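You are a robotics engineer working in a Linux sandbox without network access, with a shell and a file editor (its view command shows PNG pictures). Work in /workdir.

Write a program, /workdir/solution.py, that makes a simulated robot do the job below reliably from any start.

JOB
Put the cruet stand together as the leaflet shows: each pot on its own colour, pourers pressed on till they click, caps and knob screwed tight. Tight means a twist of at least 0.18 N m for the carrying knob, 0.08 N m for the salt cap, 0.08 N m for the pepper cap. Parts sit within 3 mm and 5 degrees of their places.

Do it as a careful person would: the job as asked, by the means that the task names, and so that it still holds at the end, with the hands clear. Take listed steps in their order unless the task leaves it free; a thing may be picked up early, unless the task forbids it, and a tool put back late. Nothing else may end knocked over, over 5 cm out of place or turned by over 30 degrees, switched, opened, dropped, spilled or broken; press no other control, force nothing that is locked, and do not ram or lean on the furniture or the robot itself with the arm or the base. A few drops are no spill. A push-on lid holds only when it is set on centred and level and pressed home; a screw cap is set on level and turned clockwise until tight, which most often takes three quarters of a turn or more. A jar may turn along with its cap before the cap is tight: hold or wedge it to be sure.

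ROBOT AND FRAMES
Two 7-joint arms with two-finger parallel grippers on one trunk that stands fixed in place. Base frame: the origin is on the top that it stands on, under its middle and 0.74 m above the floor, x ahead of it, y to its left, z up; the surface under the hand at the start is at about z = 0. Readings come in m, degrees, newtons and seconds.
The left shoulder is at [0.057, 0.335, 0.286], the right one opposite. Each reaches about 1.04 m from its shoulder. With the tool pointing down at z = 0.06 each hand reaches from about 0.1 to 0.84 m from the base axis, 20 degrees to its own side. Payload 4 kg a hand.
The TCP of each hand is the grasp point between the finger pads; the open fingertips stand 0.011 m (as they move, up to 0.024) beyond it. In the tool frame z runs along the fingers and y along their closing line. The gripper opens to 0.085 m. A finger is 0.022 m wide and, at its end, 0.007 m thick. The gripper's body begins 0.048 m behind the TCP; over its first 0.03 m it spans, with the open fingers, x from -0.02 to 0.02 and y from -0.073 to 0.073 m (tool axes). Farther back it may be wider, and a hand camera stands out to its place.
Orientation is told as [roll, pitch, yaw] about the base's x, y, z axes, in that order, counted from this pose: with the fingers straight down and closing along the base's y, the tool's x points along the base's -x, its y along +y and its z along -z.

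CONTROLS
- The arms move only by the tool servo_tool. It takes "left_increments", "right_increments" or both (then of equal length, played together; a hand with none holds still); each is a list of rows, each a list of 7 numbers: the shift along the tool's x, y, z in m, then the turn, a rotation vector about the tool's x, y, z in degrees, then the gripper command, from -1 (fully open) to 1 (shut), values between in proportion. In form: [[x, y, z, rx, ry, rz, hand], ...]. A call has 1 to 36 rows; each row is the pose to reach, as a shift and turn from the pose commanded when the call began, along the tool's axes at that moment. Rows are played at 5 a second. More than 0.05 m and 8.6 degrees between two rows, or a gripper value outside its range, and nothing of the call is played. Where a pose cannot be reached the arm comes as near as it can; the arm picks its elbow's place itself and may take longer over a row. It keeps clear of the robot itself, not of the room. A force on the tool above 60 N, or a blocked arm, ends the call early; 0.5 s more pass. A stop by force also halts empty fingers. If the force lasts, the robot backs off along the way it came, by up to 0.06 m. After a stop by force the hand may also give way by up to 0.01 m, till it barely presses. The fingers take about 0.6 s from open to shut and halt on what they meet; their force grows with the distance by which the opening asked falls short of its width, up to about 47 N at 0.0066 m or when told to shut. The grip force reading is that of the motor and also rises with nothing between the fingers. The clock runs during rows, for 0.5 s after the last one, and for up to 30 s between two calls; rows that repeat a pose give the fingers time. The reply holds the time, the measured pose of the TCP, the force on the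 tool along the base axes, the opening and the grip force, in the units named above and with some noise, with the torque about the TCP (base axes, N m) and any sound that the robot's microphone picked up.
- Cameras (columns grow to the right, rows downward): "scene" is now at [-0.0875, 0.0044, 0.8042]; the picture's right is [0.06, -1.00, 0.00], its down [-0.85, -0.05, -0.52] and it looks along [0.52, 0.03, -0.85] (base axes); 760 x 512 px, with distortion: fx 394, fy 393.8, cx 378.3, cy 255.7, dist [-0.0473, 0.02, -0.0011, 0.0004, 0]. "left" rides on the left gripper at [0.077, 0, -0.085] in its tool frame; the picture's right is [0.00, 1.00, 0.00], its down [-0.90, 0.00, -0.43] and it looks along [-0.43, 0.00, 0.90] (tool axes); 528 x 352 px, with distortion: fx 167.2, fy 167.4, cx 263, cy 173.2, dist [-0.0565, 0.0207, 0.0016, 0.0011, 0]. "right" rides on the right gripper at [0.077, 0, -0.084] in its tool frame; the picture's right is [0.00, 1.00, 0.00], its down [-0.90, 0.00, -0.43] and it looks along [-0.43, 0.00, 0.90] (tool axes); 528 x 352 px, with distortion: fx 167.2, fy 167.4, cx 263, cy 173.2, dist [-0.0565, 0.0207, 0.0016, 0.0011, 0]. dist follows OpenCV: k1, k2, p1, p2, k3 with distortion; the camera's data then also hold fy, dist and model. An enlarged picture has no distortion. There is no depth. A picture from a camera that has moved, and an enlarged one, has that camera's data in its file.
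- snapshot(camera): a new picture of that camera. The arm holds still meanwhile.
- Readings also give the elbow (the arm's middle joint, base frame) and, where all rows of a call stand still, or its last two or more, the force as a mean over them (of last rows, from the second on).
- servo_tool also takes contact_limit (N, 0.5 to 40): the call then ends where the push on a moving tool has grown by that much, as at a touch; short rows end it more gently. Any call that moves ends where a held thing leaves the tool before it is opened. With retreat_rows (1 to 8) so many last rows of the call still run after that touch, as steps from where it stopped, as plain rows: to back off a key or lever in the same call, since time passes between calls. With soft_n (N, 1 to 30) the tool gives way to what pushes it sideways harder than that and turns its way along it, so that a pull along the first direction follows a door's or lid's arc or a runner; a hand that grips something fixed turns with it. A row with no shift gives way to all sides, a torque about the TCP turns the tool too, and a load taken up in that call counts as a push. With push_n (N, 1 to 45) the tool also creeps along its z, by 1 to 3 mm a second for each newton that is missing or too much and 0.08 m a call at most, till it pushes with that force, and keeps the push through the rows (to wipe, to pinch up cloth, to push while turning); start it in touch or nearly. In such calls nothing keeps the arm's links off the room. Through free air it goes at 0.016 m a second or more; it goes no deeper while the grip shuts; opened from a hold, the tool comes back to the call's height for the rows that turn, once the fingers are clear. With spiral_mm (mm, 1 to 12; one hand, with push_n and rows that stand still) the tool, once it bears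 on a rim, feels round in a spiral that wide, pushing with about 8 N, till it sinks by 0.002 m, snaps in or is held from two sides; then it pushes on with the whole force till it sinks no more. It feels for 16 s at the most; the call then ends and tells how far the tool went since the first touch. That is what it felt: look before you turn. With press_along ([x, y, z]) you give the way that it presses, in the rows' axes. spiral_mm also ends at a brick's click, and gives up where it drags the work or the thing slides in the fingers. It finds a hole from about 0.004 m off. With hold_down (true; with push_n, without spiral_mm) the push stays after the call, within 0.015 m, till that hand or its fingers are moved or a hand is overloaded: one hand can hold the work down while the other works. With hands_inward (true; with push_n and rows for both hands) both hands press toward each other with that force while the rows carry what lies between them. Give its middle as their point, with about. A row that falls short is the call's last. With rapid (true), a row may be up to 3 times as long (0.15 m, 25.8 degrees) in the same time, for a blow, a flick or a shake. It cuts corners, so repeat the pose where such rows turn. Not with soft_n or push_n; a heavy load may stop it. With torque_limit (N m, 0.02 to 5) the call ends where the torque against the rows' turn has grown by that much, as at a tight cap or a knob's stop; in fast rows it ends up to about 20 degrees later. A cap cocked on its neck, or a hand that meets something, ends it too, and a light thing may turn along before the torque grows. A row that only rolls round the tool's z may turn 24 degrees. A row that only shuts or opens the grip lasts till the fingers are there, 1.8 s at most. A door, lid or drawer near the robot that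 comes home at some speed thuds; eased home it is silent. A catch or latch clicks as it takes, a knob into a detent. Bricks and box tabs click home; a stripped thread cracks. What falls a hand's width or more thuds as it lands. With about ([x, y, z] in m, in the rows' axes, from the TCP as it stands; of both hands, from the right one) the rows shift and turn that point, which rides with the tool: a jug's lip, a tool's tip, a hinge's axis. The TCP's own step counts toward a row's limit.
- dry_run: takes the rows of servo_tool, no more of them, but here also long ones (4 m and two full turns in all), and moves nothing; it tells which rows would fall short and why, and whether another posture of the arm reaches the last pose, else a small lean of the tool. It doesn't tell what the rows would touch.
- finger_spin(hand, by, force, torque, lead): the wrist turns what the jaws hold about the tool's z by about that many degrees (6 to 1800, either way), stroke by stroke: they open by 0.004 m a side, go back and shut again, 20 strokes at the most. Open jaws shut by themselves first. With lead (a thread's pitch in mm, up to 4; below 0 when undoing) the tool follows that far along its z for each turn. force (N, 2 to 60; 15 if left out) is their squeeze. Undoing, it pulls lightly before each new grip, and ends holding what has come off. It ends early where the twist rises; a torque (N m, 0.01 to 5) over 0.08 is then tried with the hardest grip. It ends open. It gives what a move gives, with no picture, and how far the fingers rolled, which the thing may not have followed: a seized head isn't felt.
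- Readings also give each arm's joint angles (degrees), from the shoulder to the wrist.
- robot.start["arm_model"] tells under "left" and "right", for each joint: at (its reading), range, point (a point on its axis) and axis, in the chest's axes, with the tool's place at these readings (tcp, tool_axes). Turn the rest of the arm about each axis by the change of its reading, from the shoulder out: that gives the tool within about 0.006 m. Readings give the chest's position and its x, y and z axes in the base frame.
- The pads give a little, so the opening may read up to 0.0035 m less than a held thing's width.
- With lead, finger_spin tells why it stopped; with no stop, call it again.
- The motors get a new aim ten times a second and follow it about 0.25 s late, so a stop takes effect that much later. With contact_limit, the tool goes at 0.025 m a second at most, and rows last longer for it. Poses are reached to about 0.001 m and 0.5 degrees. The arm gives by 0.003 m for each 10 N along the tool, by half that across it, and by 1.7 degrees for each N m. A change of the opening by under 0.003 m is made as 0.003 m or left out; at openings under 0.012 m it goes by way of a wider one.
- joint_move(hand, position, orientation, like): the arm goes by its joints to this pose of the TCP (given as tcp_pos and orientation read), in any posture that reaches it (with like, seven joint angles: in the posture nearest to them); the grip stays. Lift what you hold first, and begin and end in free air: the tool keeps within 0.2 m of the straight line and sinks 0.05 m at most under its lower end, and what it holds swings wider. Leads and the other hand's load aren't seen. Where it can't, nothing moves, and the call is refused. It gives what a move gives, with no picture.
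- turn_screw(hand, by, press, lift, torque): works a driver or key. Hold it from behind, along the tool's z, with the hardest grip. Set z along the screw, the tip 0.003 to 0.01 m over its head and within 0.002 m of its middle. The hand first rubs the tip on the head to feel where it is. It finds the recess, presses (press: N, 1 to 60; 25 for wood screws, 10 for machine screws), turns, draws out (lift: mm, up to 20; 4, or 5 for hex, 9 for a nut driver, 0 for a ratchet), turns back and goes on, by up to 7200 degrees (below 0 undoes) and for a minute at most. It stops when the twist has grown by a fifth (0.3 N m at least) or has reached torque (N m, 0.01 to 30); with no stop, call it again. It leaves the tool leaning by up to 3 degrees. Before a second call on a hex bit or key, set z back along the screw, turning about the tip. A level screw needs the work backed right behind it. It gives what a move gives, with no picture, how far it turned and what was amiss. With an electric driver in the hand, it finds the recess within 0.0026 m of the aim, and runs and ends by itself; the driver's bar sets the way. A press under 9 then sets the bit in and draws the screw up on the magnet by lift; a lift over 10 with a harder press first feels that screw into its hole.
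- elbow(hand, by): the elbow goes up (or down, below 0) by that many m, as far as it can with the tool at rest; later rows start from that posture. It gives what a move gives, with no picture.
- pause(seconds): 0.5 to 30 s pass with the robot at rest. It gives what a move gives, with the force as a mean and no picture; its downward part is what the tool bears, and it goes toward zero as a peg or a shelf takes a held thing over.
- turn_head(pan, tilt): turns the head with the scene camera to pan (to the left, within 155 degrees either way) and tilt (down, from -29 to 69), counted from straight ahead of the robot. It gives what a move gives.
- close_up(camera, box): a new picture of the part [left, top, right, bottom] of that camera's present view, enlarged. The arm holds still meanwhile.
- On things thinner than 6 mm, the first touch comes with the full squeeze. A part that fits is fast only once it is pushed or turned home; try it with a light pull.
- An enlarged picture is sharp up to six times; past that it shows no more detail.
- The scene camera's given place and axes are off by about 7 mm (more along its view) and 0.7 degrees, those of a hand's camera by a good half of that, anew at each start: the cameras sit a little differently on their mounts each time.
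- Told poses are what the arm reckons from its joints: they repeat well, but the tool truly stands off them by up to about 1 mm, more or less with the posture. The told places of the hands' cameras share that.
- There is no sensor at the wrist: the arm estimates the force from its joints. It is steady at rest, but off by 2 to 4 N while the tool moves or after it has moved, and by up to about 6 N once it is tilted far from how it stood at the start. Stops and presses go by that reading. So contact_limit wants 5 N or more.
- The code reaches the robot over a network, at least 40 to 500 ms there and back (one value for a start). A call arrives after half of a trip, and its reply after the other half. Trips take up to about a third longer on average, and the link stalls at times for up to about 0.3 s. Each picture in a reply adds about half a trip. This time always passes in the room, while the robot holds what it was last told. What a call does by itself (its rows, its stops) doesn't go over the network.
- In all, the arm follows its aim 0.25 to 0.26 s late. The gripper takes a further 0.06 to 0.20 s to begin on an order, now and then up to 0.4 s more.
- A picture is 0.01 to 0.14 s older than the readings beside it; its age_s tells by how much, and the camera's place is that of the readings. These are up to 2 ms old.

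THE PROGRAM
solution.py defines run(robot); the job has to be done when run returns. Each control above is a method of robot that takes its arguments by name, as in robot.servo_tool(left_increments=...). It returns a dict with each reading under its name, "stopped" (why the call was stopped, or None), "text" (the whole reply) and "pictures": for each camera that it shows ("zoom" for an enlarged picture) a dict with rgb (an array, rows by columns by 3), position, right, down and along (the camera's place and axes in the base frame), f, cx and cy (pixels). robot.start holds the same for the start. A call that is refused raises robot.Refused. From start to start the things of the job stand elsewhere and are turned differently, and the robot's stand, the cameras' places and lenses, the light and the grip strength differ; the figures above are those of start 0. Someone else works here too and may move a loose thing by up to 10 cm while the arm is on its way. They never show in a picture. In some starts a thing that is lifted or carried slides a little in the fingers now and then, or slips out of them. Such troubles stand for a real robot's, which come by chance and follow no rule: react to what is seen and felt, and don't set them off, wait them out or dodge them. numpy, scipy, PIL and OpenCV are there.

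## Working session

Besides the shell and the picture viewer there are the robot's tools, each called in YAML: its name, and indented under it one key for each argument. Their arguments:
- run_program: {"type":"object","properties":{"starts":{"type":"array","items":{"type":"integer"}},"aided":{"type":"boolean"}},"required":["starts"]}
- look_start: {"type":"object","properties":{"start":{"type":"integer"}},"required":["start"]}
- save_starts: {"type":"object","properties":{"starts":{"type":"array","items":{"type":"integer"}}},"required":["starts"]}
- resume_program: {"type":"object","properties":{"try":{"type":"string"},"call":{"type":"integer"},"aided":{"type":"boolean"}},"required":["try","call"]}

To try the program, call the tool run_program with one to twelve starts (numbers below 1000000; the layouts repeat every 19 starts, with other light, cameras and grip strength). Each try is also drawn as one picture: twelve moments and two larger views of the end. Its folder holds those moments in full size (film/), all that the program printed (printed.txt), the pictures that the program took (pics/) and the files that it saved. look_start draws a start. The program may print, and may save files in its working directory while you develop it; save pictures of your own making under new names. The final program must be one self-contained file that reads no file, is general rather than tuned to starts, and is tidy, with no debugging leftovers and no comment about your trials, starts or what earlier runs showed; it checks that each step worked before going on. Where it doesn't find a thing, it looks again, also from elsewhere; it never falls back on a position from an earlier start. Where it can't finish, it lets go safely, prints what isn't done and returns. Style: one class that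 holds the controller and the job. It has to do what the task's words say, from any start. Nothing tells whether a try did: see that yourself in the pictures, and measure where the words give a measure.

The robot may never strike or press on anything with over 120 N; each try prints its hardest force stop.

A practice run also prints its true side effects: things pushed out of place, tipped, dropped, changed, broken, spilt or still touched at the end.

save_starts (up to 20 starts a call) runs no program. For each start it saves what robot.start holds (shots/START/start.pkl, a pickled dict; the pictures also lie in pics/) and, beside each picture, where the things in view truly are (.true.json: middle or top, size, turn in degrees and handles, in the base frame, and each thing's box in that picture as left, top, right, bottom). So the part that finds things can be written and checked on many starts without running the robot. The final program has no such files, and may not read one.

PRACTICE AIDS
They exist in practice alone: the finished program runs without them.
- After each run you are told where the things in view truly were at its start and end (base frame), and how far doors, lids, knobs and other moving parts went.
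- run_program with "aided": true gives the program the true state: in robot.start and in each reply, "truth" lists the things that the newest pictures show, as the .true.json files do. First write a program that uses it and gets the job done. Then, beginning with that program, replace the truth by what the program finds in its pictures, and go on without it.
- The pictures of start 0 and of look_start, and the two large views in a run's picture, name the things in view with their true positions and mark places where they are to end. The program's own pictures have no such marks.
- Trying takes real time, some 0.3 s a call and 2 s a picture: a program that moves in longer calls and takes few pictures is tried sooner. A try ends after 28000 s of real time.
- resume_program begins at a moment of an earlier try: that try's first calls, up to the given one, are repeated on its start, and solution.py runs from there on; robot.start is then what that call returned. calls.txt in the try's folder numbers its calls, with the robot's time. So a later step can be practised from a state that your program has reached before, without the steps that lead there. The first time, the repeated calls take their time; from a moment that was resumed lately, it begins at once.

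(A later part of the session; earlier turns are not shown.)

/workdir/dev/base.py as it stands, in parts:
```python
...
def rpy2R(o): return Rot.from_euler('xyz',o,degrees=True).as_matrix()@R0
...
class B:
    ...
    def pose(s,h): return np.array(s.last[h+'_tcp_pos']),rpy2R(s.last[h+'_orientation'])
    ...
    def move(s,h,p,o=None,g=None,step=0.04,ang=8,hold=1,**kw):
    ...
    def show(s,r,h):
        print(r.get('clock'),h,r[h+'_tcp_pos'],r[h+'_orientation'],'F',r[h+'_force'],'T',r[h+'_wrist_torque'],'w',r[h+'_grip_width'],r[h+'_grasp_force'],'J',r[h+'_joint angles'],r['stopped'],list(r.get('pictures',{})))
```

```bash
cd /workdir; ls runs runs/002_start3 runs/002_start3/*/; cat runs/002_start3/printed.txt | head -40; cat runs/002_start3/calls.txt | cut -c1-200
```

```text
runs:
002_start3

runs/002_start3:
calls.txt
film
film.png
pics
printed.txt
solution.py

runs/002_start3/film/:
00_0s.png
01_0s.png
02_0s.png
03_7s.png
04_7s.png
05_7s.png
06_7s.png
07_7s.png
08_7s.png
09_11s.png
10_11s.png
11_11s.png

runs/002_start3/pics/:
000_left.json
000_left.png
000_right.json
000_right.png
000_scene.json
000_scene.png
005_right.json
005_right.png
006_zoom.json
006_zoom.png
007_zoom.json
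007_zoom.png
008_zoom.json
008_zoom.png
009_zoom.json
009_zoom.png
010_zoom.json
010_zoom.png
/workdir/runs/002_start3 ['Refused', '__class__', '__delattr__', '__dict__', '__dir__', '__doc__', '__eq__', '__firstlineno__', '__format__', '__ge__', '__getattr__', '__getattribute__', '__getstate__', '__gt__', '__hash__', '__init__', '__init_subclass__', '__le__', '__lt__', '__module__', '__ne__', '__new__', '__reduce__', '__reduce_ex__', '__repr__', '__setattr__', '__sizeof__', '__static_attributes__', '__str__', '__subclasshook__', '__weakref__', '_answer', '_n', 'start']
clock: 2.4
left_tcp_pos: [0.45, 0.5006, 0.3491]
left_orientation: [-0.1, -0.1, 0.0]
left_force: [1.1, -2.1, 0.8]
left_wrist_torque: [0.37, 0.24, 0.08]
left_grip_width: 0.0853
left_grasp_force: 0.0
left_joint angles: [-67.6, 35.1, -80.8, 78.8, 34.6, 93.8, 171.5]
left_elbow: [0.1401, 0.5529, 0.634]
right_tcp_pos: [0.3655, -0.0873, 0.3453]
right_orientation: [0.0, -0.1, 0.1]
right_force: [-0.1, -0.1, -0.1]
right_wrist_torque: [0.01, -0.01, 0.01]
right_grip_width: 0.0853
right_grasp_force: 0.3
right_joint angles: [22.7, 11.8, -19.6, 86.9, 4.0, 81.9, 137.6]
right_elbow: [0.14, -0.303, 0.698]
left joints allow a turn about the tool's z of: [20.0, -360.0]
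chest position: [-0.0, -0.0, 0.2858]
chest axes: [[1.0, 0.0001, 0.0], [-0.0001, 1.0, 0.0], [0.0, 0.0, 1.0]]
head pan, tilt: [4.3, 54.4]
dict_keys(['stopped', 'text', 'clock', 'left_tcp_pos', 'left_orientation', 'left_force', 'left_wrist_torque', 'left_grip_width', 'left_grasp_force', 'left_joint angles', 'left_elbow', 'right_tcp_pos', 'right_orientation', 'right_force', 'right_wrist_torque', 'right_grip_width', 'right_grasp_force', 'right_joint angles', 'right_elbow', "left joints allow a turn about the tool's z of", 'chest position', 'chest axes', 'head pan, tilt', 'truth', 'pictures'])
4.3 right [0.4503, 0.0003, 0.2995] [0.0, 0.0, 0.1] F [-2.0, 0.8, -0.4] T [0.03, -0.16, -0.02] w 0.0853 0.1 J [29.3, 29.9, -19.1, 69.6, 9.5, 82.0, 132.7] None []
6.7 right [0.4208, -0.0002, 0.3005] [0.2, 36.8, 0.1] F [0.2, -0.5, 1.8] T [0.12, -0.16, -0.31] w 0.0853 0.1 J [20.2, 54.2, -36.9, 40.0, 1.7, 117.5, 129.9] None []
taken
dict_keys(['stopped', 'text', 'taken', 'truth', 'pictures'])
0.97 times; it has an f, cx and cy of its own
{'position': array([ 0.4099, -0.0012,  0.4152]), 'right': array([-2.e-04,  1.e+00,  2.e-03]), 'down': array([ 9.802e-01,  6.000e-04, -1.979e-01]), 'along': array([-0.1979,  0.0019, -0.9803]), 'f': 162.0, 'cx': 264.2, 'cy': 175.1, 'age_s': 0.042, 'rgb': (354, 528, 3)}
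1.93 times; it has an f, cx and cy of its own
{'position': array([ 0.4099, -0.0012,  0.4152]), 'right': array([-2.0e-04,  1.0e+00,  2.1e-03]), 'down': array([ 9.802e-01,  7.000e-04, -1.978e-01]), 'along': array([-0.1978,  0.0019, -0.9803]), 'f': 321.9, 'cx': 440.8, 'cy': 348.7, 'age_s': 0.048, 'rgb': (354, 528, 3)}
1.93 times; it has an f, cx and cy of its own
{'position': array([ 0.4099, -0.0012,  0.4152]), 'right': array([-2.0e-04,  1.0e+00,  2.1e-03]), 'down': array([ 9.802e-01,  7.000e-04, -1.978e-01]), 'along': array([-0.1978,  0.002 , -0.9803]), 'f': 322.4, 'cx': 80.9, 'cy': 348.7, 'age_s': 0.043, 'rgb': (354, 528, 3)}
2.01 times; it has an f, cx and cy of its own
{'position': array([ 0.4099, -0.0012,  0.4152]), 'right': array([-3.e-04,  1.e+00,  2.e-03]), 'down': array([ 9.802e-01,  7.000e-04, -1.978e-01]), 'along': array([-0.1978,  0.0019, -0.9803]), 'f': 336.3, 'cx': 449.3, 'cy': 91.2, 'age_s': 0.019, 'rgb': (354, 528, 3)}
2.02 times; it has an f, cx and cy of its own
{'position': array([ 0.4099, -0.0012,  0.4152]), 'right': array([-2.e-04,  1.e+00,  2.e-03]), 'down': array([ 9.802e-01,  7.000e-04, -1.978e-01]), 'along': array([-0.1978,  0.0019, -0.9803]), 'f': 337.2, 'cx': 72.0, 'cy': 90.9, 'age_s': 0.047, 'rgb': (354, 528, 3)}
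1 2.4 s servo_tool
2 4.3 s servo_tool
3 6.7 s servo_tool
4 7.2 s snapshot
5 7.8 s close_up
6 8.4 s close_up
7 9.1 s close_up
8 9.7 s close_up
9 10.3 s close_up
```

View /workdir/runs/002_start3/film.png

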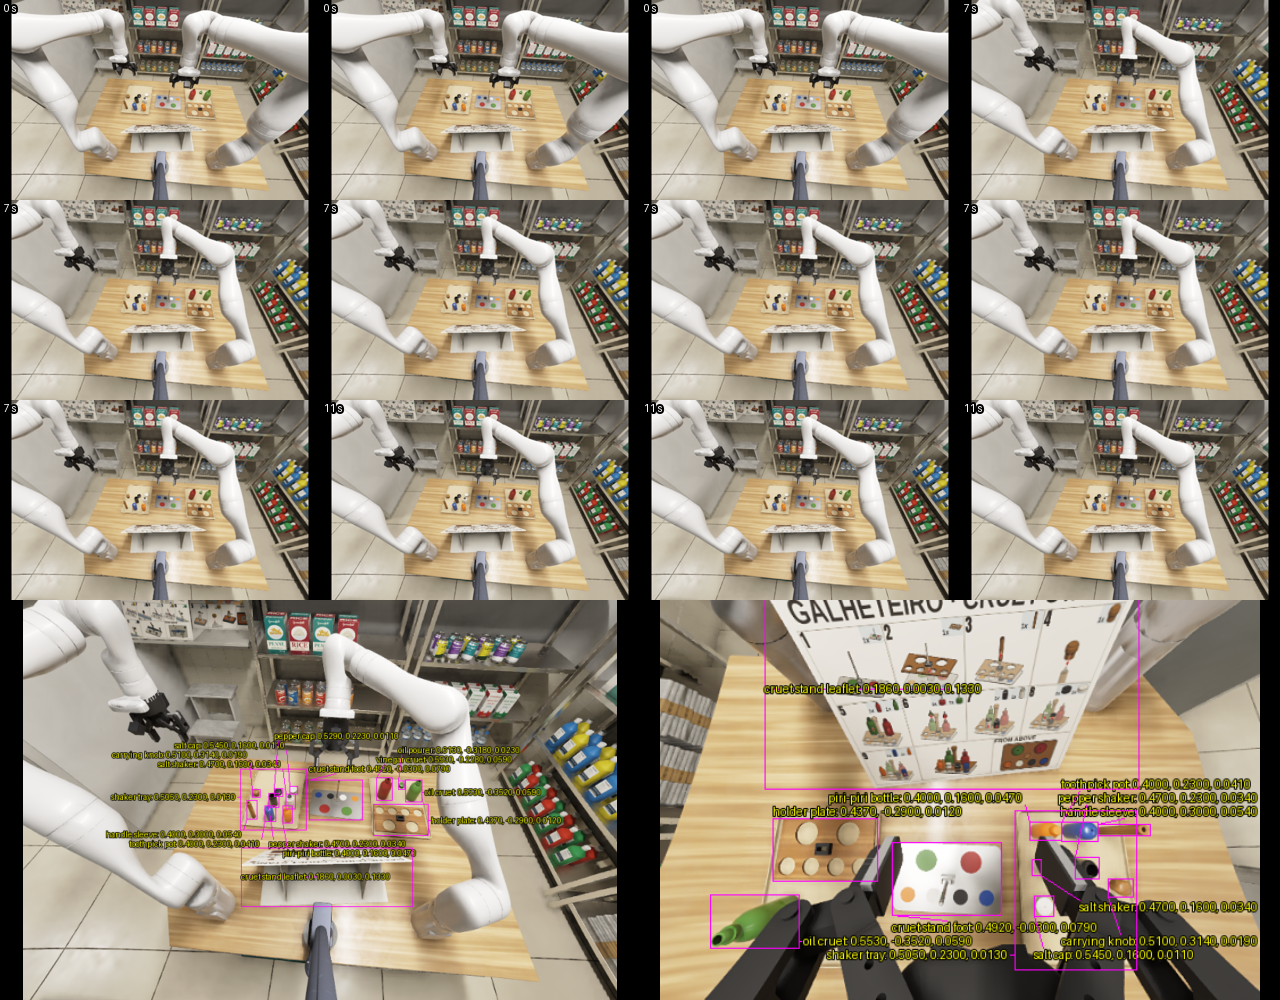

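```bash
cd /workdir; cat > solution.py <<'EOF'
import sys,os
sys.path.insert(0,'/workdir/dev')
from base import *
def run(robot):
    b=B(robot)
    r=b.move('left',[0.45,0.5,0.35])
    r=b.move('right',[0.45,-0.05,0.30],[0,0,90]); b.show(r,'right')
    r=b.move('right',[0.45,-0.0,0.30],[0,0,180]); b.show(r,'right')
    r=b.move('right',[0.41,0.02,0.20],[0,-25,186]); b.show(r,'right')
    r=robot.snapshot(camera='right')
    p=r['pictures']['right']
    print(p['position'],p['along'])
    for v in range(3):
        for u in range(4):
            pass
    # leaflet corners
    import itertools
    for box in ([130,20,400,200],):
        r=robot.close_up(camera='right',box=box)
    r=b.move('right',[0.38,0.02,0.25],[0,-25,186]); b.show(r,'right')
    r=robot.snapshot(camera='right')
EOF
```

```text
(no output)
```

run_program:
  starts: [3]

```text
start 3: the program ran to its end; ended at 12 s after 8 calls; force stops 0; side effects: none; picture: runs/003_start3/film.png
truly, at the start (base frame, m): cruet stand foot middle [0.492, -0.03, 0.079], turned 88.0 degrees; holder plate middle [0.437, -0.29, 0.012], turned 90.0 degrees; handle sleeve middle [0.4, 0.3, 0.054], turned 90.0 degrees; oil cruet middle [0.553, -0.352, 0.059], turned 90.0 degrees; vinegar cruet middle [0.553, -0.228, 0.059], turned 90.0 degrees; salt shaker middle [0.47, 0.16, 0.034], turned 90.0 degrees; pepper shaker middle [0.47, 0.23, 0.034], turned 90.0 degrees; piri-piri bottle middle [0.4, 0.16, 0.047], turned 90.0 degrees; toothpick pot middle [0.4, 0.23, 0.041], turned 90.0 degrees; carrying knob middle [0.51, 0.314, 0.019], turned 113.0 degrees; oil pourer middle [0.613, -0.318, 0.023], turned 90.0 degrees; vinegar pourer middle [0.613, -0.262, 0.023], turned 90.0 degrees;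 salt cap middle [0.545, 0.16, 0.011], turned 90.0 degrees; pepper cap middle [0.529, 0.223, 0.011], turned 91.0 degrees; shaker tray middle [0.505, 0.23, 0.013], turned 90.0 degrees; cruet stand leaflet middle [0.186, 0.003, 0.133], turned 96.0 degrees
truly, at the end (base frame, m): cruet stand foot middle [0.492, -0.03, 0.079], turned 88.0 degrees; holder plate middle [0.437, -0.29, 0.012], turned 90.0 degrees; handle sleeve middle [0.4, 0.3, 0.054], turned 90.0 degrees; oil cruet middle [0.553, -0.352, 0.059], turned 90.0 degrees; vinegar cruet middle [0.553, -0.228, 0.059], turned 90.0 degrees; salt shaker middle [0.47, 0.16, 0.034], turned 90.0 degrees; pepper shaker middle [0.47, 0.23, 0.034], turned 90.0 degrees; piri-piri bottle middle [0.4, 0.16, 0.047], turned 90.0 degrees; toothpick pot middle [0.4, 0.23, 0.041], turned 90.0 degrees; carrying knob middle [0.51, 0.314, 0.019], turned 113.0 degrees; oil pourer middle [0.613, -0.318, 0.023], turned 90.0 degrees; vinegar pourer middle [0.613, -0.262, 0.023], turned 90.0 degrees; salt cap middle [0.545, 0.16, 0.011], turned 90.0 degrees; pepper cap middle [0.529, 0.223, 0.011], turned 91.0 degrees; cruet stand leaflet middle [0.186, 0.003, 0.133], turned 96.0 degrees; cruet tray middle [0.505, -0.29, 0.006], turned 90.0 degrees
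6.0 right [0.4449, -0.0523, 0.3014] [0.2, -0.4, 84.4] F [-0.1, -0.5, -0.7] T [-0.03, -0.05, 0.08] w 0.0853 0.1 J [2.1, 66.4, -114.8, 76.8, 69.9, 117.3, 175.2] None []
7.1 right [0.4432, -0.0521, 0.3019] [0.1, -0.3, 84.9] F [0.3, -0.4, -0.5] T [-0.11, 0.06, 0.11] w 0.0853 0.0 J [2.2, 66.3, -114.7, 76.9, 69.8, 117.3, 175.5] None []
8.2 right [0.4421, -0.051, 0.3008] [0.1, -0.3, 85.4] F [0.6, -1.1, -0.5] T [0.11, 0.12, -0.06] w 0.0853 0.0 J [2.3, 66.4, -114.6, 77.2, 69.8, 117.2, 175.7] None []
[ 0.4358 -0.1289  0.3859] [ 0.0324  0.4332 -0.9007]
10.7 right [0.4413, -0.051, 0.2998] [0.1, -0.3, 85.4] F [0.9, -1.7, -0.8] T [0.2, 0.16, -0.07] w 0.0853 0.0 J [2.2, 66.4, -114.6, 77.5, 69.7, 117.0, 175.5] None []
```

```bash
cd /workdir; cat > solution.py <<'EOF'
import sys,os
sys.path.insert(0,'/workdir/dev')
from base import *
def proj(p,X):
    d=np.array(X)-p['position']; return p['cx']+p['f']*(d@p['right'])/(d@p['along']),p['cy']+p['f']*(d@p['down'])/(d@p['along'])
def run(robot):
    b=B(robot)
    r=b.move('left',[0.45,0.5,0.35])
    r=b.move('right',[0.45,-0.05,0.30],[0,0,-90]); b.show(r,'right')
    r=b.move('right',[0.45,-0.0,0.30],[0,0,-174]); b.show(r,'right')
    r=b.move('right',[0.37,0.02,0.20],[0,-20,-174]); b.show(r,'right')
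    r=robot.snapshot(camera='right')
    p=r['pictures']['right']
    print(p['position'],p['along'])
    for v in range(3):
        for u in range(3):
            r=robot.close_up(camera='right',box=[100+u*105,70+v*70,100+u*105+120,70+v*70+80])
EOF
```

```text
(no output)
```

run_program:
  starts: [3]

```text
start 3: the program ran to its end; ended at 18 s after 14 calls; force stops 0; side effects: none; picture: runs/004_start3/film.png
truly, at the start (base frame, m): cruet stand foot middle [0.492, -0.03, 0.079], turned 88.0 degrees; holder plate middle [0.437, -0.29, 0.012], turned 90.0 degrees; handle sleeve middle [0.4, 0.3, 0.054], turned 90.0 degrees; oil cruet middle [0.553, -0.352, 0.059], turned 90.0 degrees; vinegar cruet middle [0.553, -0.228, 0.059], turned 90.0 degrees; salt shaker middle [0.47, 0.16, 0.034], turned 90.0 degrees; pepper shaker middle [0.47, 0.23, 0.034], turned 90.0 degrees; piri-piri bottle middle [0.4, 0.16, 0.047], turned 90.0 degrees; toothpick pot middle [0.4, 0.23, 0.041], turned 90.0 degrees; carrying knob middle [0.51, 0.314, 0.019], turned 113.0 degrees; oil pourer middle [0.613, -0.318, 0.023], turned 90.0 degrees; vinegar pourer middle [0.613, -0.262, 0.023], turned 90.0 degrees; salt cap middle [0.545, 0.16, 0.011], turned 90.0 degrees; pepper cap middle [0.529, 0.223, 0.011], turned 91.0 degrees; shaker tray middle [0.505, 0.23, 0.013], turned 90.0 degrees; cruet stand leaflet middle [0.186, 0.003, 0.133], turned 96.0 degrees
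truly, at the end (base frame, m): cruet stand foot middle [0.492, -0.03, 0.079], turned 88.0 degrees; holder plate middle [0.437, -0.29, 0.012], turned 90.0 degrees; handle sleeve middle [0.4, 0.3, 0.054], turned 90.0 degrees; oil cruet middle [0.553, -0.352, 0.059], turned 90.0 degrees; vinegar cruet middle [0.553, -0.228, 0.059], turned 90.0 degrees; salt shaker middle [0.47, 0.16, 0.034], turned 90.0 degrees; pepper shaker middle [0.47, 0.23, 0.034], turned 90.0 degrees; piri-piri bottle middle [0.4, 0.16, 0.047], turned 90.0 degrees; toothpick pot middle [0.4, 0.23, 0.041], turned 90.0 degrees; carrying knob middle [0.51, 0.314, 0.019], turned 113.0 degrees; oil pourer middle [0.613, -0.318, 0.023], turned 90.0 degrees; vinegar pourer middle [0.613, -0.262, 0.023], turned 90.0 degrees; salt cap middle [0.545, 0.16, 0.011], turned 90.0 degrees; pepper cap middle [0.529, 0.223, 0.011], turned 91.0 degrees; cruet stand leaflet middle [0.186, 0.003, 0.133], turned 96.0 degrees; shaker tray middle [0.505, 0.23, 0.013], turned 90.0 degrees
5.9 right [0.4502, -0.0499, 0.2999] [0.1, 0.1, -90.0] F [0.3, -1.1, -0.7] T [0.16, 0.09, -0.05] w 0.0853 0.1 J [33.1, 24.1, -3.8, 77.0, 1.6, 78.7, 53.1] None []
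9.3 right [0.4499, 0.0001, 0.3001] [0.1, 0.0, -174.1] F [-0.5, -0.8, -1.5] T [0.08, -0.02, -0.11] w 0.0853 0.0 J [48.6, 28.5, 14.6, 70.5, -7.0, 81.9, -28.8] None []
11.2 right [0.3696, 0.0202, 0.1999] [0.0, -20.2, -174.1] F [-1.7, -0.9, 1.2] T [0.28, -0.38, -0.16] w 0.0853 0.0 J [46.0, 38.5, 9.3, 75.1, -16.3, 84.5, -27.8] None []
[0.4702 0.0298 0.2538] [-0.7117 -0.0742 -0.6985]
```

```bash
cd /workdir; ls runs/004_start3/pics
```

```text
000_left.json
000_left.png
000_right.json
000_right.png
000_scene.json
000_scene.png
007_right.json
007_right.png
008_zoom.json
008_zoom.png
009_zoom.json
009_zoom.png
010_zoom.json
010_zoom.png
011_zoom.json
011_zoom.png
012_zoom.json
012_zoom.png
013_zoom.json
013_zoom.png
014_zoom.json
014_zoom.png
015_zoom.json
015_zoom.png
017_zoom.json
017_zoom.png
```

```bash
cd /workdir; cat > dev/mont.py <<'EOF'
import sys
from PIL import Image
out=sys.argv[1]; cols=int(sys.argv[2]); fs=sys.argv[3:]
ims=[Image.open(f).convert('RGB') for f in fs]
w=max(i.width for i in ims); h=max(i.height for i in ims)
W=Image.new('RGB',(w*cols,h*((len(ims)+cols-1)//cols)))
for k,i in enumerate(ims): W.paste(i,((k%cols)*w,(k//cols)*h))
W.save(out)
EOF
python3 dev/mont.py /tmp/a.png 3 runs/004_start3/pics/*zoom.png runs/004_start3/pics/007_right.png
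```

```text
(no output)
```

View /tmp/a.png

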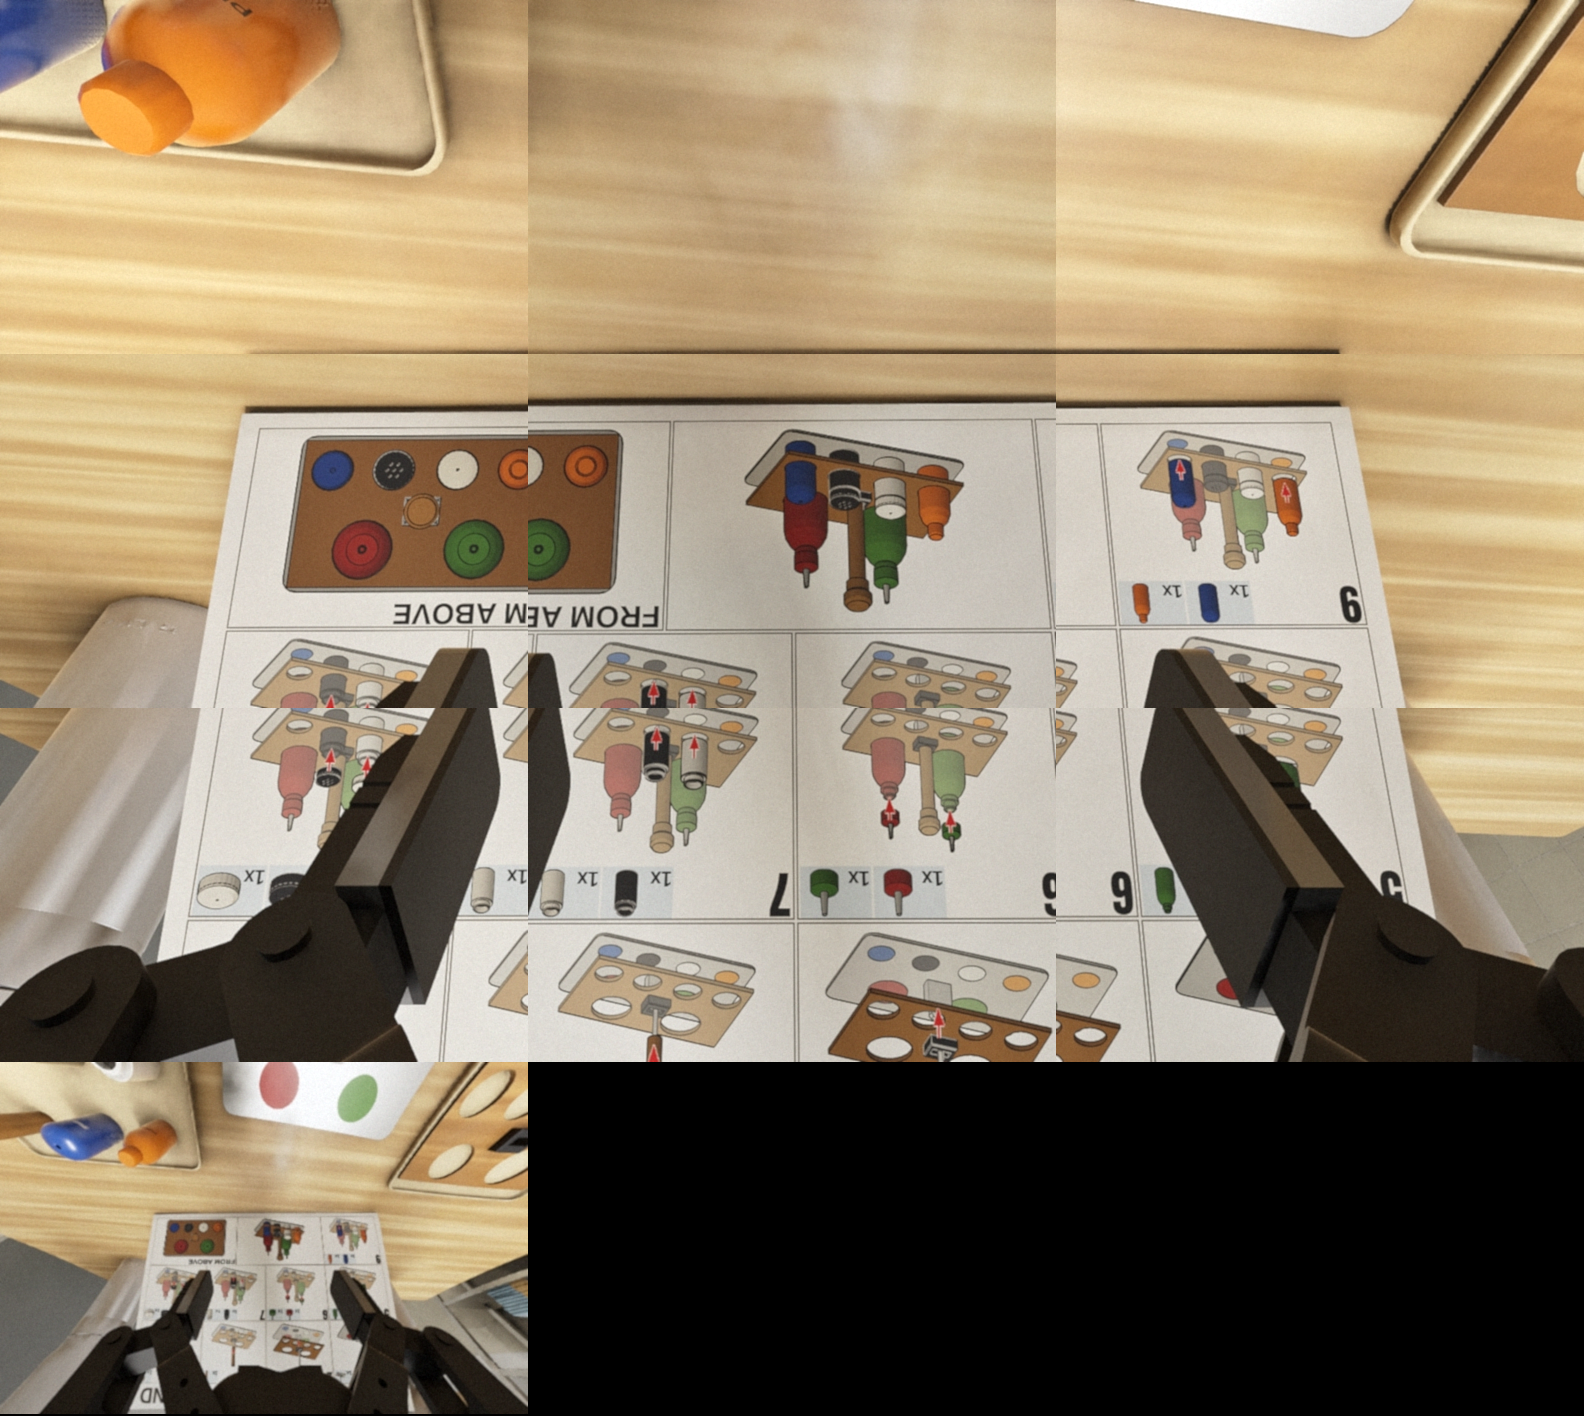

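```bash
cd /workdir; cat > solution.py <<'EOF'
import sys,os
sys.path.insert(0,'/workdir/dev')
from base import *
def proj(p,X):
    d=np.array(X)-p['position']; return p['cx']+p['f']*(d@p['right'])/(d@p['along']),p['cy']+p['f']*(d@p['down'])/(d@p['along'])
def run(robot):
    b=B(robot)
    r=b.move('left',[0.45,0.5,0.35])
    r=b.move('right',[0.45,-0.05,0.30],[0,0,-90]); b.show(r,'right')
    r=b.move('right',[0.45,-0.0,0.30],[0,0,-174]); b.show(r,'right')
    r=b.move('right',[0.32,0.015,0.34],[0,-45,-174]); b.show(r,'right')
    r=robot.snapshot(camera='right')
    p=r['pictures']['right']
    print(p['position'],p['along'])
    c=np.array([0.186,0.003,0]); a=np.radians(6); ex=np.array([np.cos(a),np.sin(a),0]); ey=np.array([-np.sin(a),np.cos(a),0])
    for t in (0.76,0.47,0.18):
        for y in (-0.15,-0.05,0.05,0.15):
            X=c+ex*(0.09-0.10*t)+ey*y+[0,0,0.265*t]
            u,v=proj(p,X); d=(X-p['position'])@p['along']; w=0.07*167/d
            robot.close_up(camera='right',box=[int(u-w),int(max(0,v-w*2/3)),int(u+w),int(v+w*2/3)])
EOF
```

```text
(no output)
```

run_program:
  starts: [3]

```text
start 3: the program ran to its end; ended at 21 s after 17 calls; force stops 0; side effects: none; picture: runs/005_start3/film.png
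truly, at the start (base frame, m): cruet stand foot middle [0.492, -0.03, 0.079], turned 88.0 degrees; holder plate middle [0.437, -0.29, 0.012], turned 90.0 degrees; handle sleeve middle [0.4, 0.3, 0.054], turned 90.0 degrees; oil cruet middle [0.553, -0.352, 0.059], turned 90.0 degrees; vinegar cruet middle [0.553, -0.228, 0.059], turned 90.0 degrees; salt shaker middle [0.47, 0.16, 0.034], turned 90.0 degrees; pepper shaker middle [0.47, 0.23, 0.034], turned 90.0 degrees; piri-piri bottle middle [0.4, 0.16, 0.047], turned 90.0 degrees; toothpick pot middle [0.4, 0.23, 0.041], turned 90.0 degrees; carrying knob middle [0.51, 0.314, 0.019], turned 113.0 degrees; oil pourer middle [0.613, -0.318, 0.023], turned 90.0 degrees; vinegar pourer middle [0.613, -0.262, 0.023], turned 90.0 degrees; salt cap middle [0.545, 0.16, 0.011], turned 90.0 degrees; pepper cap middle [0.529, 0.223, 0.011], turned 91.0 degrees; shaker tray middle [0.505, 0.23, 0.013], turned 90.0 degrees; cruet stand leaflet middle [0.186, 0.003, 0.133], turned 96.0 degrees
truly, at the end (base frame, m): cruet stand foot middle [0.492, -0.03, 0.079], turned 88.0 degrees; holder plate middle [0.437, -0.29, 0.012], turned 90.0 degrees; handle sleeve middle [0.4, 0.3, 0.054], turned 90.0 degrees; oil cruet middle [0.553, -0.352, 0.059], turned 90.0 degrees; vinegar cruet middle [0.553, -0.228, 0.059], turned 90.0 degrees; salt shaker middle [0.47, 0.16, 0.034], turned 90.0 degrees; pepper shaker middle [0.47, 0.23, 0.034], turned 90.0 degrees; piri-piri bottle middle [0.4, 0.16, 0.047], turned 90.0 degrees; toothpick pot middle [0.4, 0.23, 0.041], turned 90.0 degrees; carrying knob middle [0.51, 0.314, 0.019], turned 113.0 degrees; oil pourer middle [0.613, -0.318, 0.023], turned 90.0 degrees; vinegar pourer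 middle [0.613, -0.262, 0.023], turned 90.0 degrees; salt cap middle [0.545, 0.16, 0.011], turned 90.0 degrees; pepper cap middle [0.529, 0.223, 0.011], turned 91.0 degrees; cruet stand leaflet middle [0.186, 0.003, 0.133], turned 96.0 degrees; shaker tray middle [0.505, 0.23, 0.013], turned 90.0 degrees
5.9 right [0.4502, -0.0499, 0.2999] [0.1, 0.1, -90.0] F [0.3, -1.1, -0.7] T [0.16, 0.09, -0.05] w 0.0853 0.1 J [33.1, 24.1, -3.8, 77.0, 1.6, 78.7, 53.1] None []
9.3 right [0.4499, 0.0001, 0.3001] [0.1, 0.0, -174.1] F [-0.5, -0.8, -1.5] T [0.08, -0.02, -0.11] w 0.0853 0.0 J [48.6, 28.5, 14.6, 70.5, -7.0, 81.9, -28.8] None []
12.1 right [0.3205, 0.0146, 0.3403] [-0.3, -45.1, -173.6] F [-1.8, 1.0, 2.9] T [-0.03, -0.54, -0.13] w 0.0853 0.0 J [22.9, 48.5, -38.7, 51.2, -7.3, 117.5, -54.1] None []
[0.4336 0.0262 0.3463] [-0.9384 -0.1007 -0.3306]
```

```bash
cd /workdir; python3 -c "
from PIL import Image
import glob
fs=sorted(glob.glob('runs/005_start3/pics/*zoom.png'))
W=Image.new('RGB',(528*4,354*3))
for k,f in enumerate(fs): W.paste(Image.open(f).rotate(180),((k%4)*528,(k//4)*354))
W.save('/tmp/a.png')"
```

```text
(no output)
```

View /tmp/a.png

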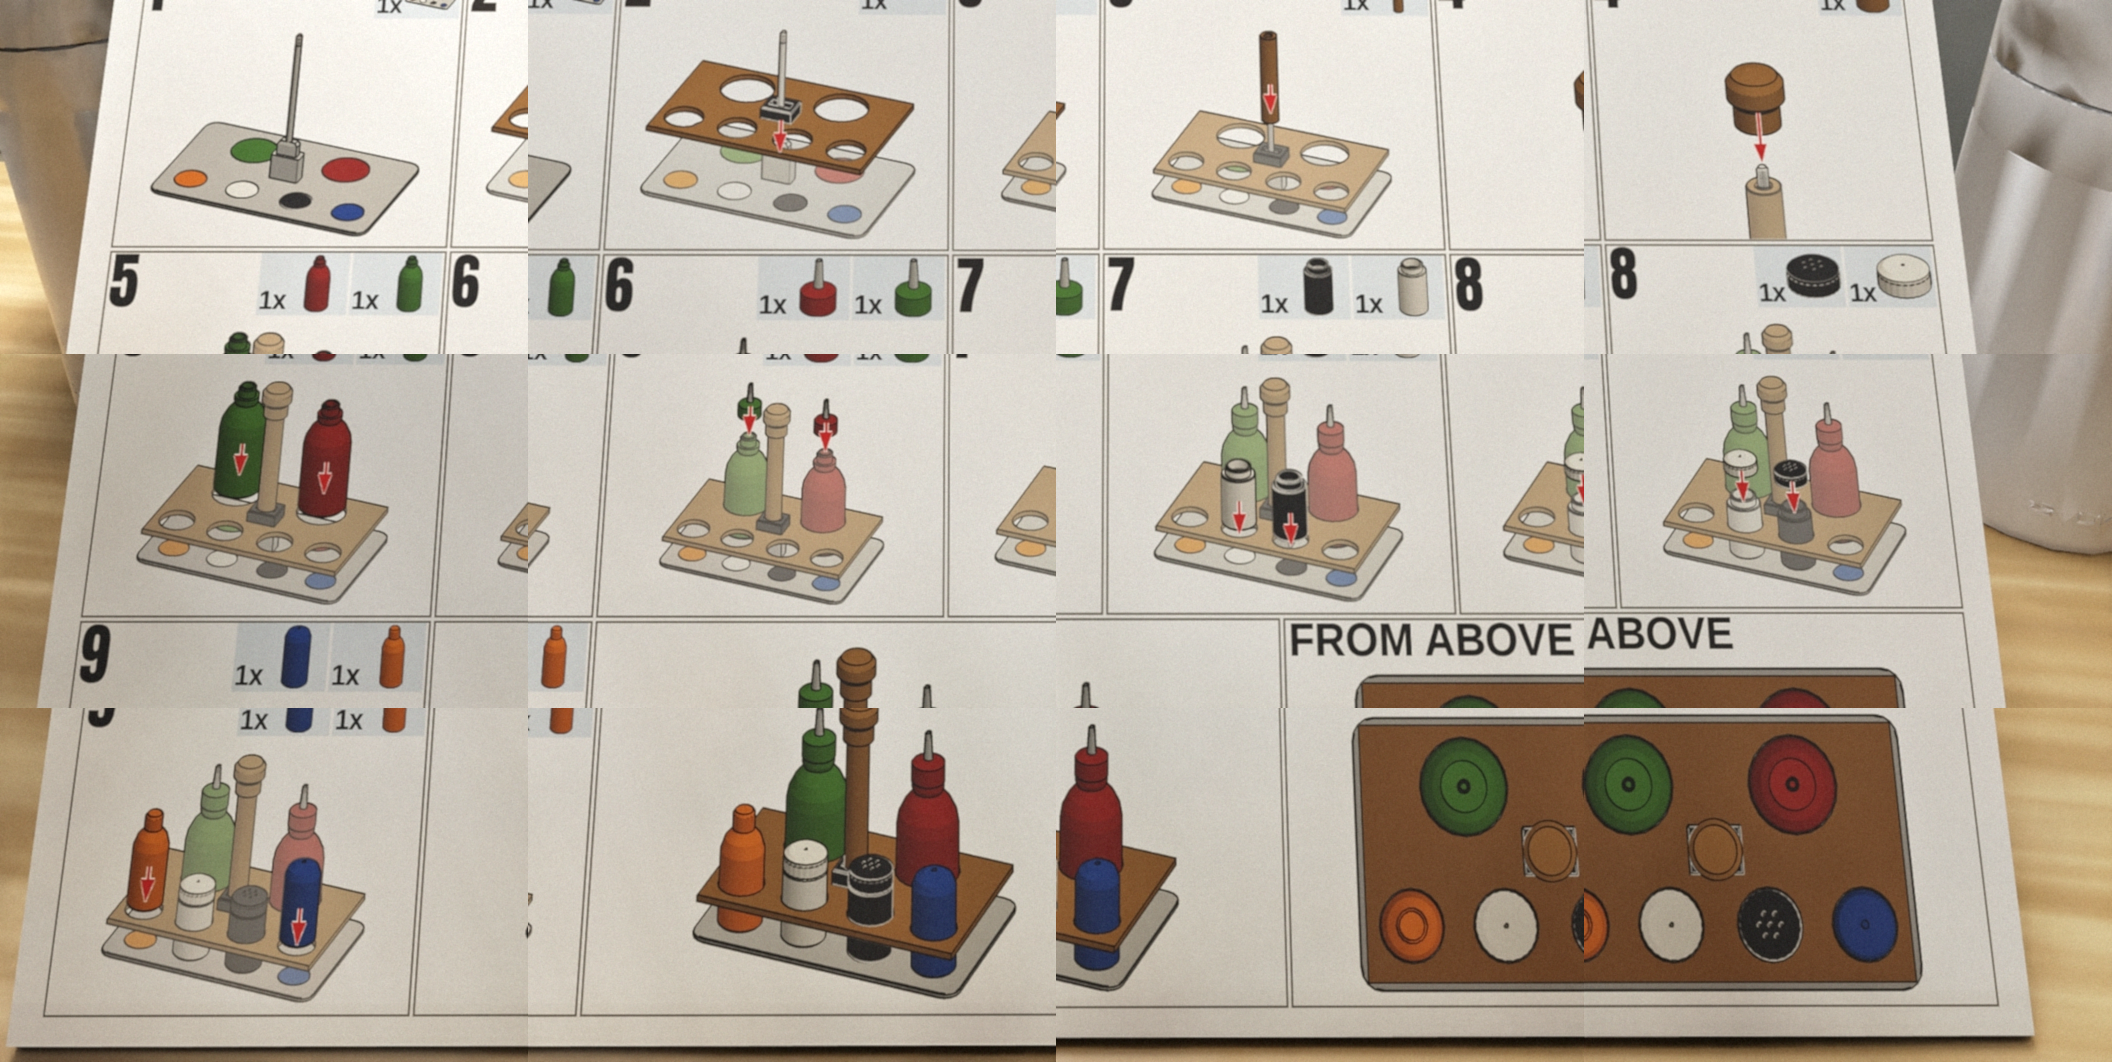

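```bash
cd /workdir; cat >> dev/base.py <<'EOF'
def proj(p,X):
    d=np.array(X)-p['position']; x=(d@p['right'])/(d@p['along']); y=(d@p['down'])/(d@p['along'])
    if 'dist' in p and p['dist'] is not None:
        k1,k2,p1,p2,k3=p['dist']; r2=x*x+y*y; f=1+k1*r2+k2*r2*r2
        x,y=x*f+2*p1*x*y+p2*(r2+2*x*x),y*f+p1*(r2+2*y*y)+2*p2*x*y
    return p['cx']+p['f']*x,p['cy']+p.get('fy',p['f'])*y
def campose(b,h):
    p,R=b.pose(h); s=b.r.start; p0,Rs=np.array(s[h+'_tcp_pos']),rpy2R(s[h+'_orientation']); c=s['pictures'][h]
    T=R@Rs.T
    return {**c,'position':p+T@(c['position']-p0),'right':T@c['right'],'down':T@c['down'],'along':T@c['along']}
def zoom(b,h,X,half):
    p=campose(b,h) if h!='scene' else b.r.start['pictures']['scene']
    u,v=proj(p,X); d=(np.array(X)-p['position'])@p['along']; w=half*p['f']/d
    H,W=p['rgb'].shape[:2]
    box=[max(0,int(u-w*1.5)),int(max(0,v-w)),min(W,int(u+w*1.5)),min(H,int(v+w))]
    try:
        r=b.r.close_up(camera=h,box=box); print('zoom',box,r['text'][:12]); return r
    except b.r.Refused as e: print('refused',box,e)
EOF
cat > solution.py <<'EOF'
import sys,os
sys.path.insert(0,'/workdir/dev')
from base import *
def run(robot):
    b=B(robot)
    r=b.move('left',[0.45,0.5,0.35])
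    r=b.move('right',[0.45,-0.05,0.30],[0,0,-90]); b.show(r,'right')
    r=b.move('right',[0.492,-0.11,0.20],[0,0,-90]); b.show(r,'right')
    robot.snapshot(camera='right')
    zoom(b,'right',[0.492,-0.03,0.0],0.115)
    zoom(b,'right',[0.492,-0.03,0.1],0.02)
    r=b.move('right',[0.437,-0.37,0.20],[0,0,-90]); b.show(r,'right')
    zoom(b,'right',[0.437,-0.29,0.01],0.115)
    r=b.move('right',[0.437,-0.37,0.08],[0,0,-90]); b.show(r,'right')
    zoom(b,'right',[0.437,-0.29,0.01],0.03)
    r=b.move('right',[0.437,-0.37,0.22],[0,0,-90]); b.show(r,'right')
    r=b.move('right',[0.55,-0.29,0.22],[0,0,-180]); b.show(r,'right')
    r=b.move('right',[0.66,-0.29,0.12],[0,-35,-180]); b.show(r,'right')
    robot.snapshot(camera='right')
    zoom(b,'right',[0.613,-0.318,0.023],0.03)
    zoom(b,'right',[0.553,-0.228,0.06],0.07)
    r=b.move('right',[0.66,-0.29,0.22],[0,-35,-180]); b.show(r,'right')
    r=b.move('right',[0.56,-0.03,0.22],[0,-45,-180]); b.show(r,'right')
    r=b.move('right',[0.56,-0.03,0.16],[0,-50,-180]); b.show(r,'right')
    robot.snapshot(camera='right')
    zoom(b,'right',[0.492,-0.03,0.03],0.04)
    zoom(b,'right',[0.492,-0.03,0.145],0.03)
    r=b.move('right',[0.56,-0.2,0.3],[0,0,-180]); b.show(r,'right')
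    r=b.move('left',[0.5,0.25,0.3],[0,0,-90]); b.show(r,'left')
    r=b.move('left',[0.5,0.23,0.3],[0,0,-180]); b.show(r,'left')
    r=b.move('left',[0.53,0.23,0.15],[0,-35,-180]); b.show(r,'left')
    robot.snapshot(camera='left')
    zoom(b,'left',[0.47,0.16,0.034],0.045)
    zoom(b,'left',[0.47,0.23,0.034],0.045)
    zoom(b,'left',[0.51,0.314,0.019],0.03)
    zoom(b,'left',[0.545,0.16,0.011],0.03)
    zoom(b,'left',[0.529,0.223,0.011],0.03)
    zoom(b,'left',[0.4,0.3,0.054],0.06)
    zoom(b,'left',[0.4,0.16,0.047],0.06)
EOF
```

```text
(no output)
```

run_program:
  starts: [3]
  aided: true

```text
start 3: the program ran to its end; ended at 44 s after 34 calls; force stops 0; side effects: none; picture: runs/006_start3/film.png
truly, at the start (base frame, m): cruet stand foot middle [0.492, -0.03, 0.079], turned 88.0 degrees; holder plate middle [0.437, -0.29, 0.012], turned 90.0 degrees; handle sleeve middle [0.4, 0.3, 0.054], turned 90.0 degrees; oil cruet middle [0.553, -0.352, 0.059], turned 90.0 degrees; vinegar cruet middle [0.553, -0.228, 0.059], turned 90.0 degrees; salt shaker middle [0.47, 0.16, 0.034], turned 90.0 degrees; pepper shaker middle [0.47, 0.23, 0.034], turned 90.0 degrees; piri-piri bottle middle [0.4, 0.16, 0.047], turned 90.0 degrees; toothpick pot middle [0.4, 0.23, 0.041], turned 90.0 degrees; carrying knob middle [0.51, 0.314, 0.019], turned 113.0 degrees; oil pourer middle [0.613, -0.318, 0.023], turned 90.0 degrees; vinegar pourer middle [0.613, -0.262, 0.023], turned 90.0 degrees; salt cap middle [0.545, 0.16, 0.011], turned 90.0 degrees; pepper cap middle [0.529, 0.223, 0.011], turned 91.0 degrees; shaker tray middle [0.505, 0.23, 0.013], turned 90.0 degrees; cruet stand leaflet middle [0.186, 0.003, 0.133], turned 96.0 degrees
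truly, at the end (base frame, m): cruet stand foot middle [0.492, -0.03, 0.079], turned 88.0 degrees; holder plate middle [0.437, -0.29, 0.012], turned 90.0 degrees; handle sleeve middle [0.4, 0.3, 0.054], turned 90.0 degrees; oil cruet middle [0.553, -0.352, 0.059], turned 90.0 degrees; vinegar cruet middle [0.553, -0.228, 0.059], turned 90.0 degrees; salt shaker middle [0.47, 0.16, 0.034], turned 90.0 degrees; pepper shaker middle [0.47, 0.23, 0.034], turned 90.0 degrees; piri-piri bottle middle [0.4, 0.16, 0.047], turned 90.0 degrees; toothpick pot middle [0.4, 0.23, 0.041], turned 90.0 degrees; carrying knob middle [0.51, 0.314, 0.019], turned 113.0 degrees; oil pourer middle [0.613, -0.318, 0.023], turned 90.0 degrees; vinegar pourer middle [0.613, -0.262, 0.023], turned 90.0 degrees; salt cap middle [0.545, 0.16, 0.011], turned 90.0 degrees; pepper cap middle [0.529, 0.223, 0.011], turned 91.0 degrees; cruet tray middle [0.505, -0.29, 0.006], turned 90.0 degrees; shaker tray middle [0.505, 0.23, 0.013], turned 90.0 degrees
4, 110] 8.45 times; 
12.3 right [0.4363, -0.3702, 0.2005] [0.0, 0.0, -89.9] F [-1.1, -0.1, 0.7] T [0.0, -0.07, -0.05] w 0.0853 0.1 J [-4.8, 16.6, 1.9, 108.2, -0.7, 55.3, 97.1] None []
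zoom [147, 14, 380, 170] 2.17 times; 
14.8 right [0.4366, -0.3694, 0.0795] [0.0, 0.0, -90.4] F [-1.6, -0.3, 1.0] T [0.04, -0.21, 0.0] w 0.0853 0.0 J [-4.3, 29.4, 2.5, 117.5, -2.2, 33.2, 97.9] None []
zoom [209, 55, 318, 127] 4.69 times; 
17.4 right [0.4373, -0.3694, 0.2208] [-0.1, -0.1, -89.8] F [-1.5, -0.5, -0.5] T [-0.02, -0.2, -0.03] w 0.0853 0.0 J [-4.5, 15.1, 2.0, 105.8, -0.4, 59.2, 96.8] None []
20.9 right [0.5503, -0.2904, 0.2201] [-0.1, 0.0, 179.9] F [-0.3, -0.2, 1.6] T [0.0, -0.11, 0.04] w 0.0853 0.1 J [17.2, 29.5, 20.3, 85.0, -10.8, 67.5, 4.7] None []
23.1 right [0.6343, -0.2902, 0.143] [0.1, -26.6, -179.9] F [-2.5, -0.6, 1.4] T [-0.02, -0.54, -0.21] w 0.0853 0.0 J [5.5, 71.7, 16.9, 18.2, -16.0, 117.5, -0.1] None []
zoom [249, 107, 324, 157] 6.93 times; 
zoom [139, 134, 295, 238] 3.29 times; 
26.7 right [0.6343, -0.29, 0.1449] [0.1, -26.6, -179.9] F [-1.9, -0.8, 0.8] T [0.19, -0.26, -0.17] w 0.0853 0.1 J [2.8, 71.9, -2.5, 17.4, 0.7, 117.3, -3.9] None []
28.1 right [0.6278, -0.2692, 0.1528] [0.0, -27.1, 179.8] F [-2.1, -0.6, 2.3] T [0.15, -0.47, -0.17] w 0.0853 0.0 J [5.4, 70.5, 4.7, 18.9, -6.5, 117.6, -4.7] None []
29.5 right [0.6236, -0.2587, 0.1526] [0.1, -27.6, 179.7] F [-1.6, -0.4, 0.1] T [0.21, -0.48, -0.12] w 0.0853 0.3 J [4.9, 70.5, -4.5, 19.7, 0.8, 117.3, -7.6] None []
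zoom [100, 158, 170, 204] 7.03 times; 
zoom [63, 228, 131, 274] 7.36 times; 
33.8 right [0.5597, -0.2002, 0.3002] [-0.3, -0.1, 179.8] F [-1.1, -1.4, -0.2] T [0.25, -0.3, -0.08] w 0.0853 0.1 J [10.8, 29.4, -5.9, 68.7, 2.6, 82.0, -16.6] None []
36.4 left [0.4784, 0.352, 0.3202] [0.2, 0.0, -52.8] F [0.0, -0.9, 0.1] T [0.02, 0.18, 0.16] w 0.0853 0.1 J [-40.9, 63.5, -118.5, 84.9, 62.8, 117.7, 175.2] None []
37.5 left [0.4784, 0.3506, 0.32] [0.2, 0.0, -53.2] F [0.7, -0.9, -0.2] T [0.03, 0.29, 0.17] w 0.0853 0.1 J [-40.8, 63.4, -118.4, 84.9, 62.8, 117.6, 175.5] None []
38.6 left [0.4778, 0.3501, 0.3185] [0.0, -0.4, -53.6] F [1.1, -1.4, -0.1] T [0.14, 0.42, 0.18] w 0.0853 0.1 J [-41.0, 63.7, -118.6, 85.3, 62.7, 117.3, 175.6] None []
zoom [190, 172, 243, 207] 9.79 times; 
zoom [203, 151, 259, 188] 9.33 times; 
zoom [246, 138, 283, 163] 14.08 times;
zoom [226, 188, 258, 209] 15.20 times;
zoom [233, 168, 267, 191] 15.20 times;
zoom [175, 102, 262, 160] 5.91 times; 
zoom [153, 152, 228, 202] 6.80 times;
```

```bash
cd /workdir; ls runs/006_start3/pics/*.png | grep -v 000_ > /tmp/l; cat /tmp/l | xargs -n1 basename | tr '\n' ' '; python3 dev/mont.py /tmp/a.png 4 $(cat /tmp/l)
```

```text
005_right.png 006_zoom.png 007_zoom.png 010_zoom.png 012_zoom.png 018_right.png 019_zoom.png 020_zoom.png 025_right.png 026_zoom.png 027_zoom.png 033_left.png 034_zoom.png 035_zoom.png 036_zoom.png 037_zoom.png 039_zoom.png 040_zoom.png 041_zoom.png 
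```

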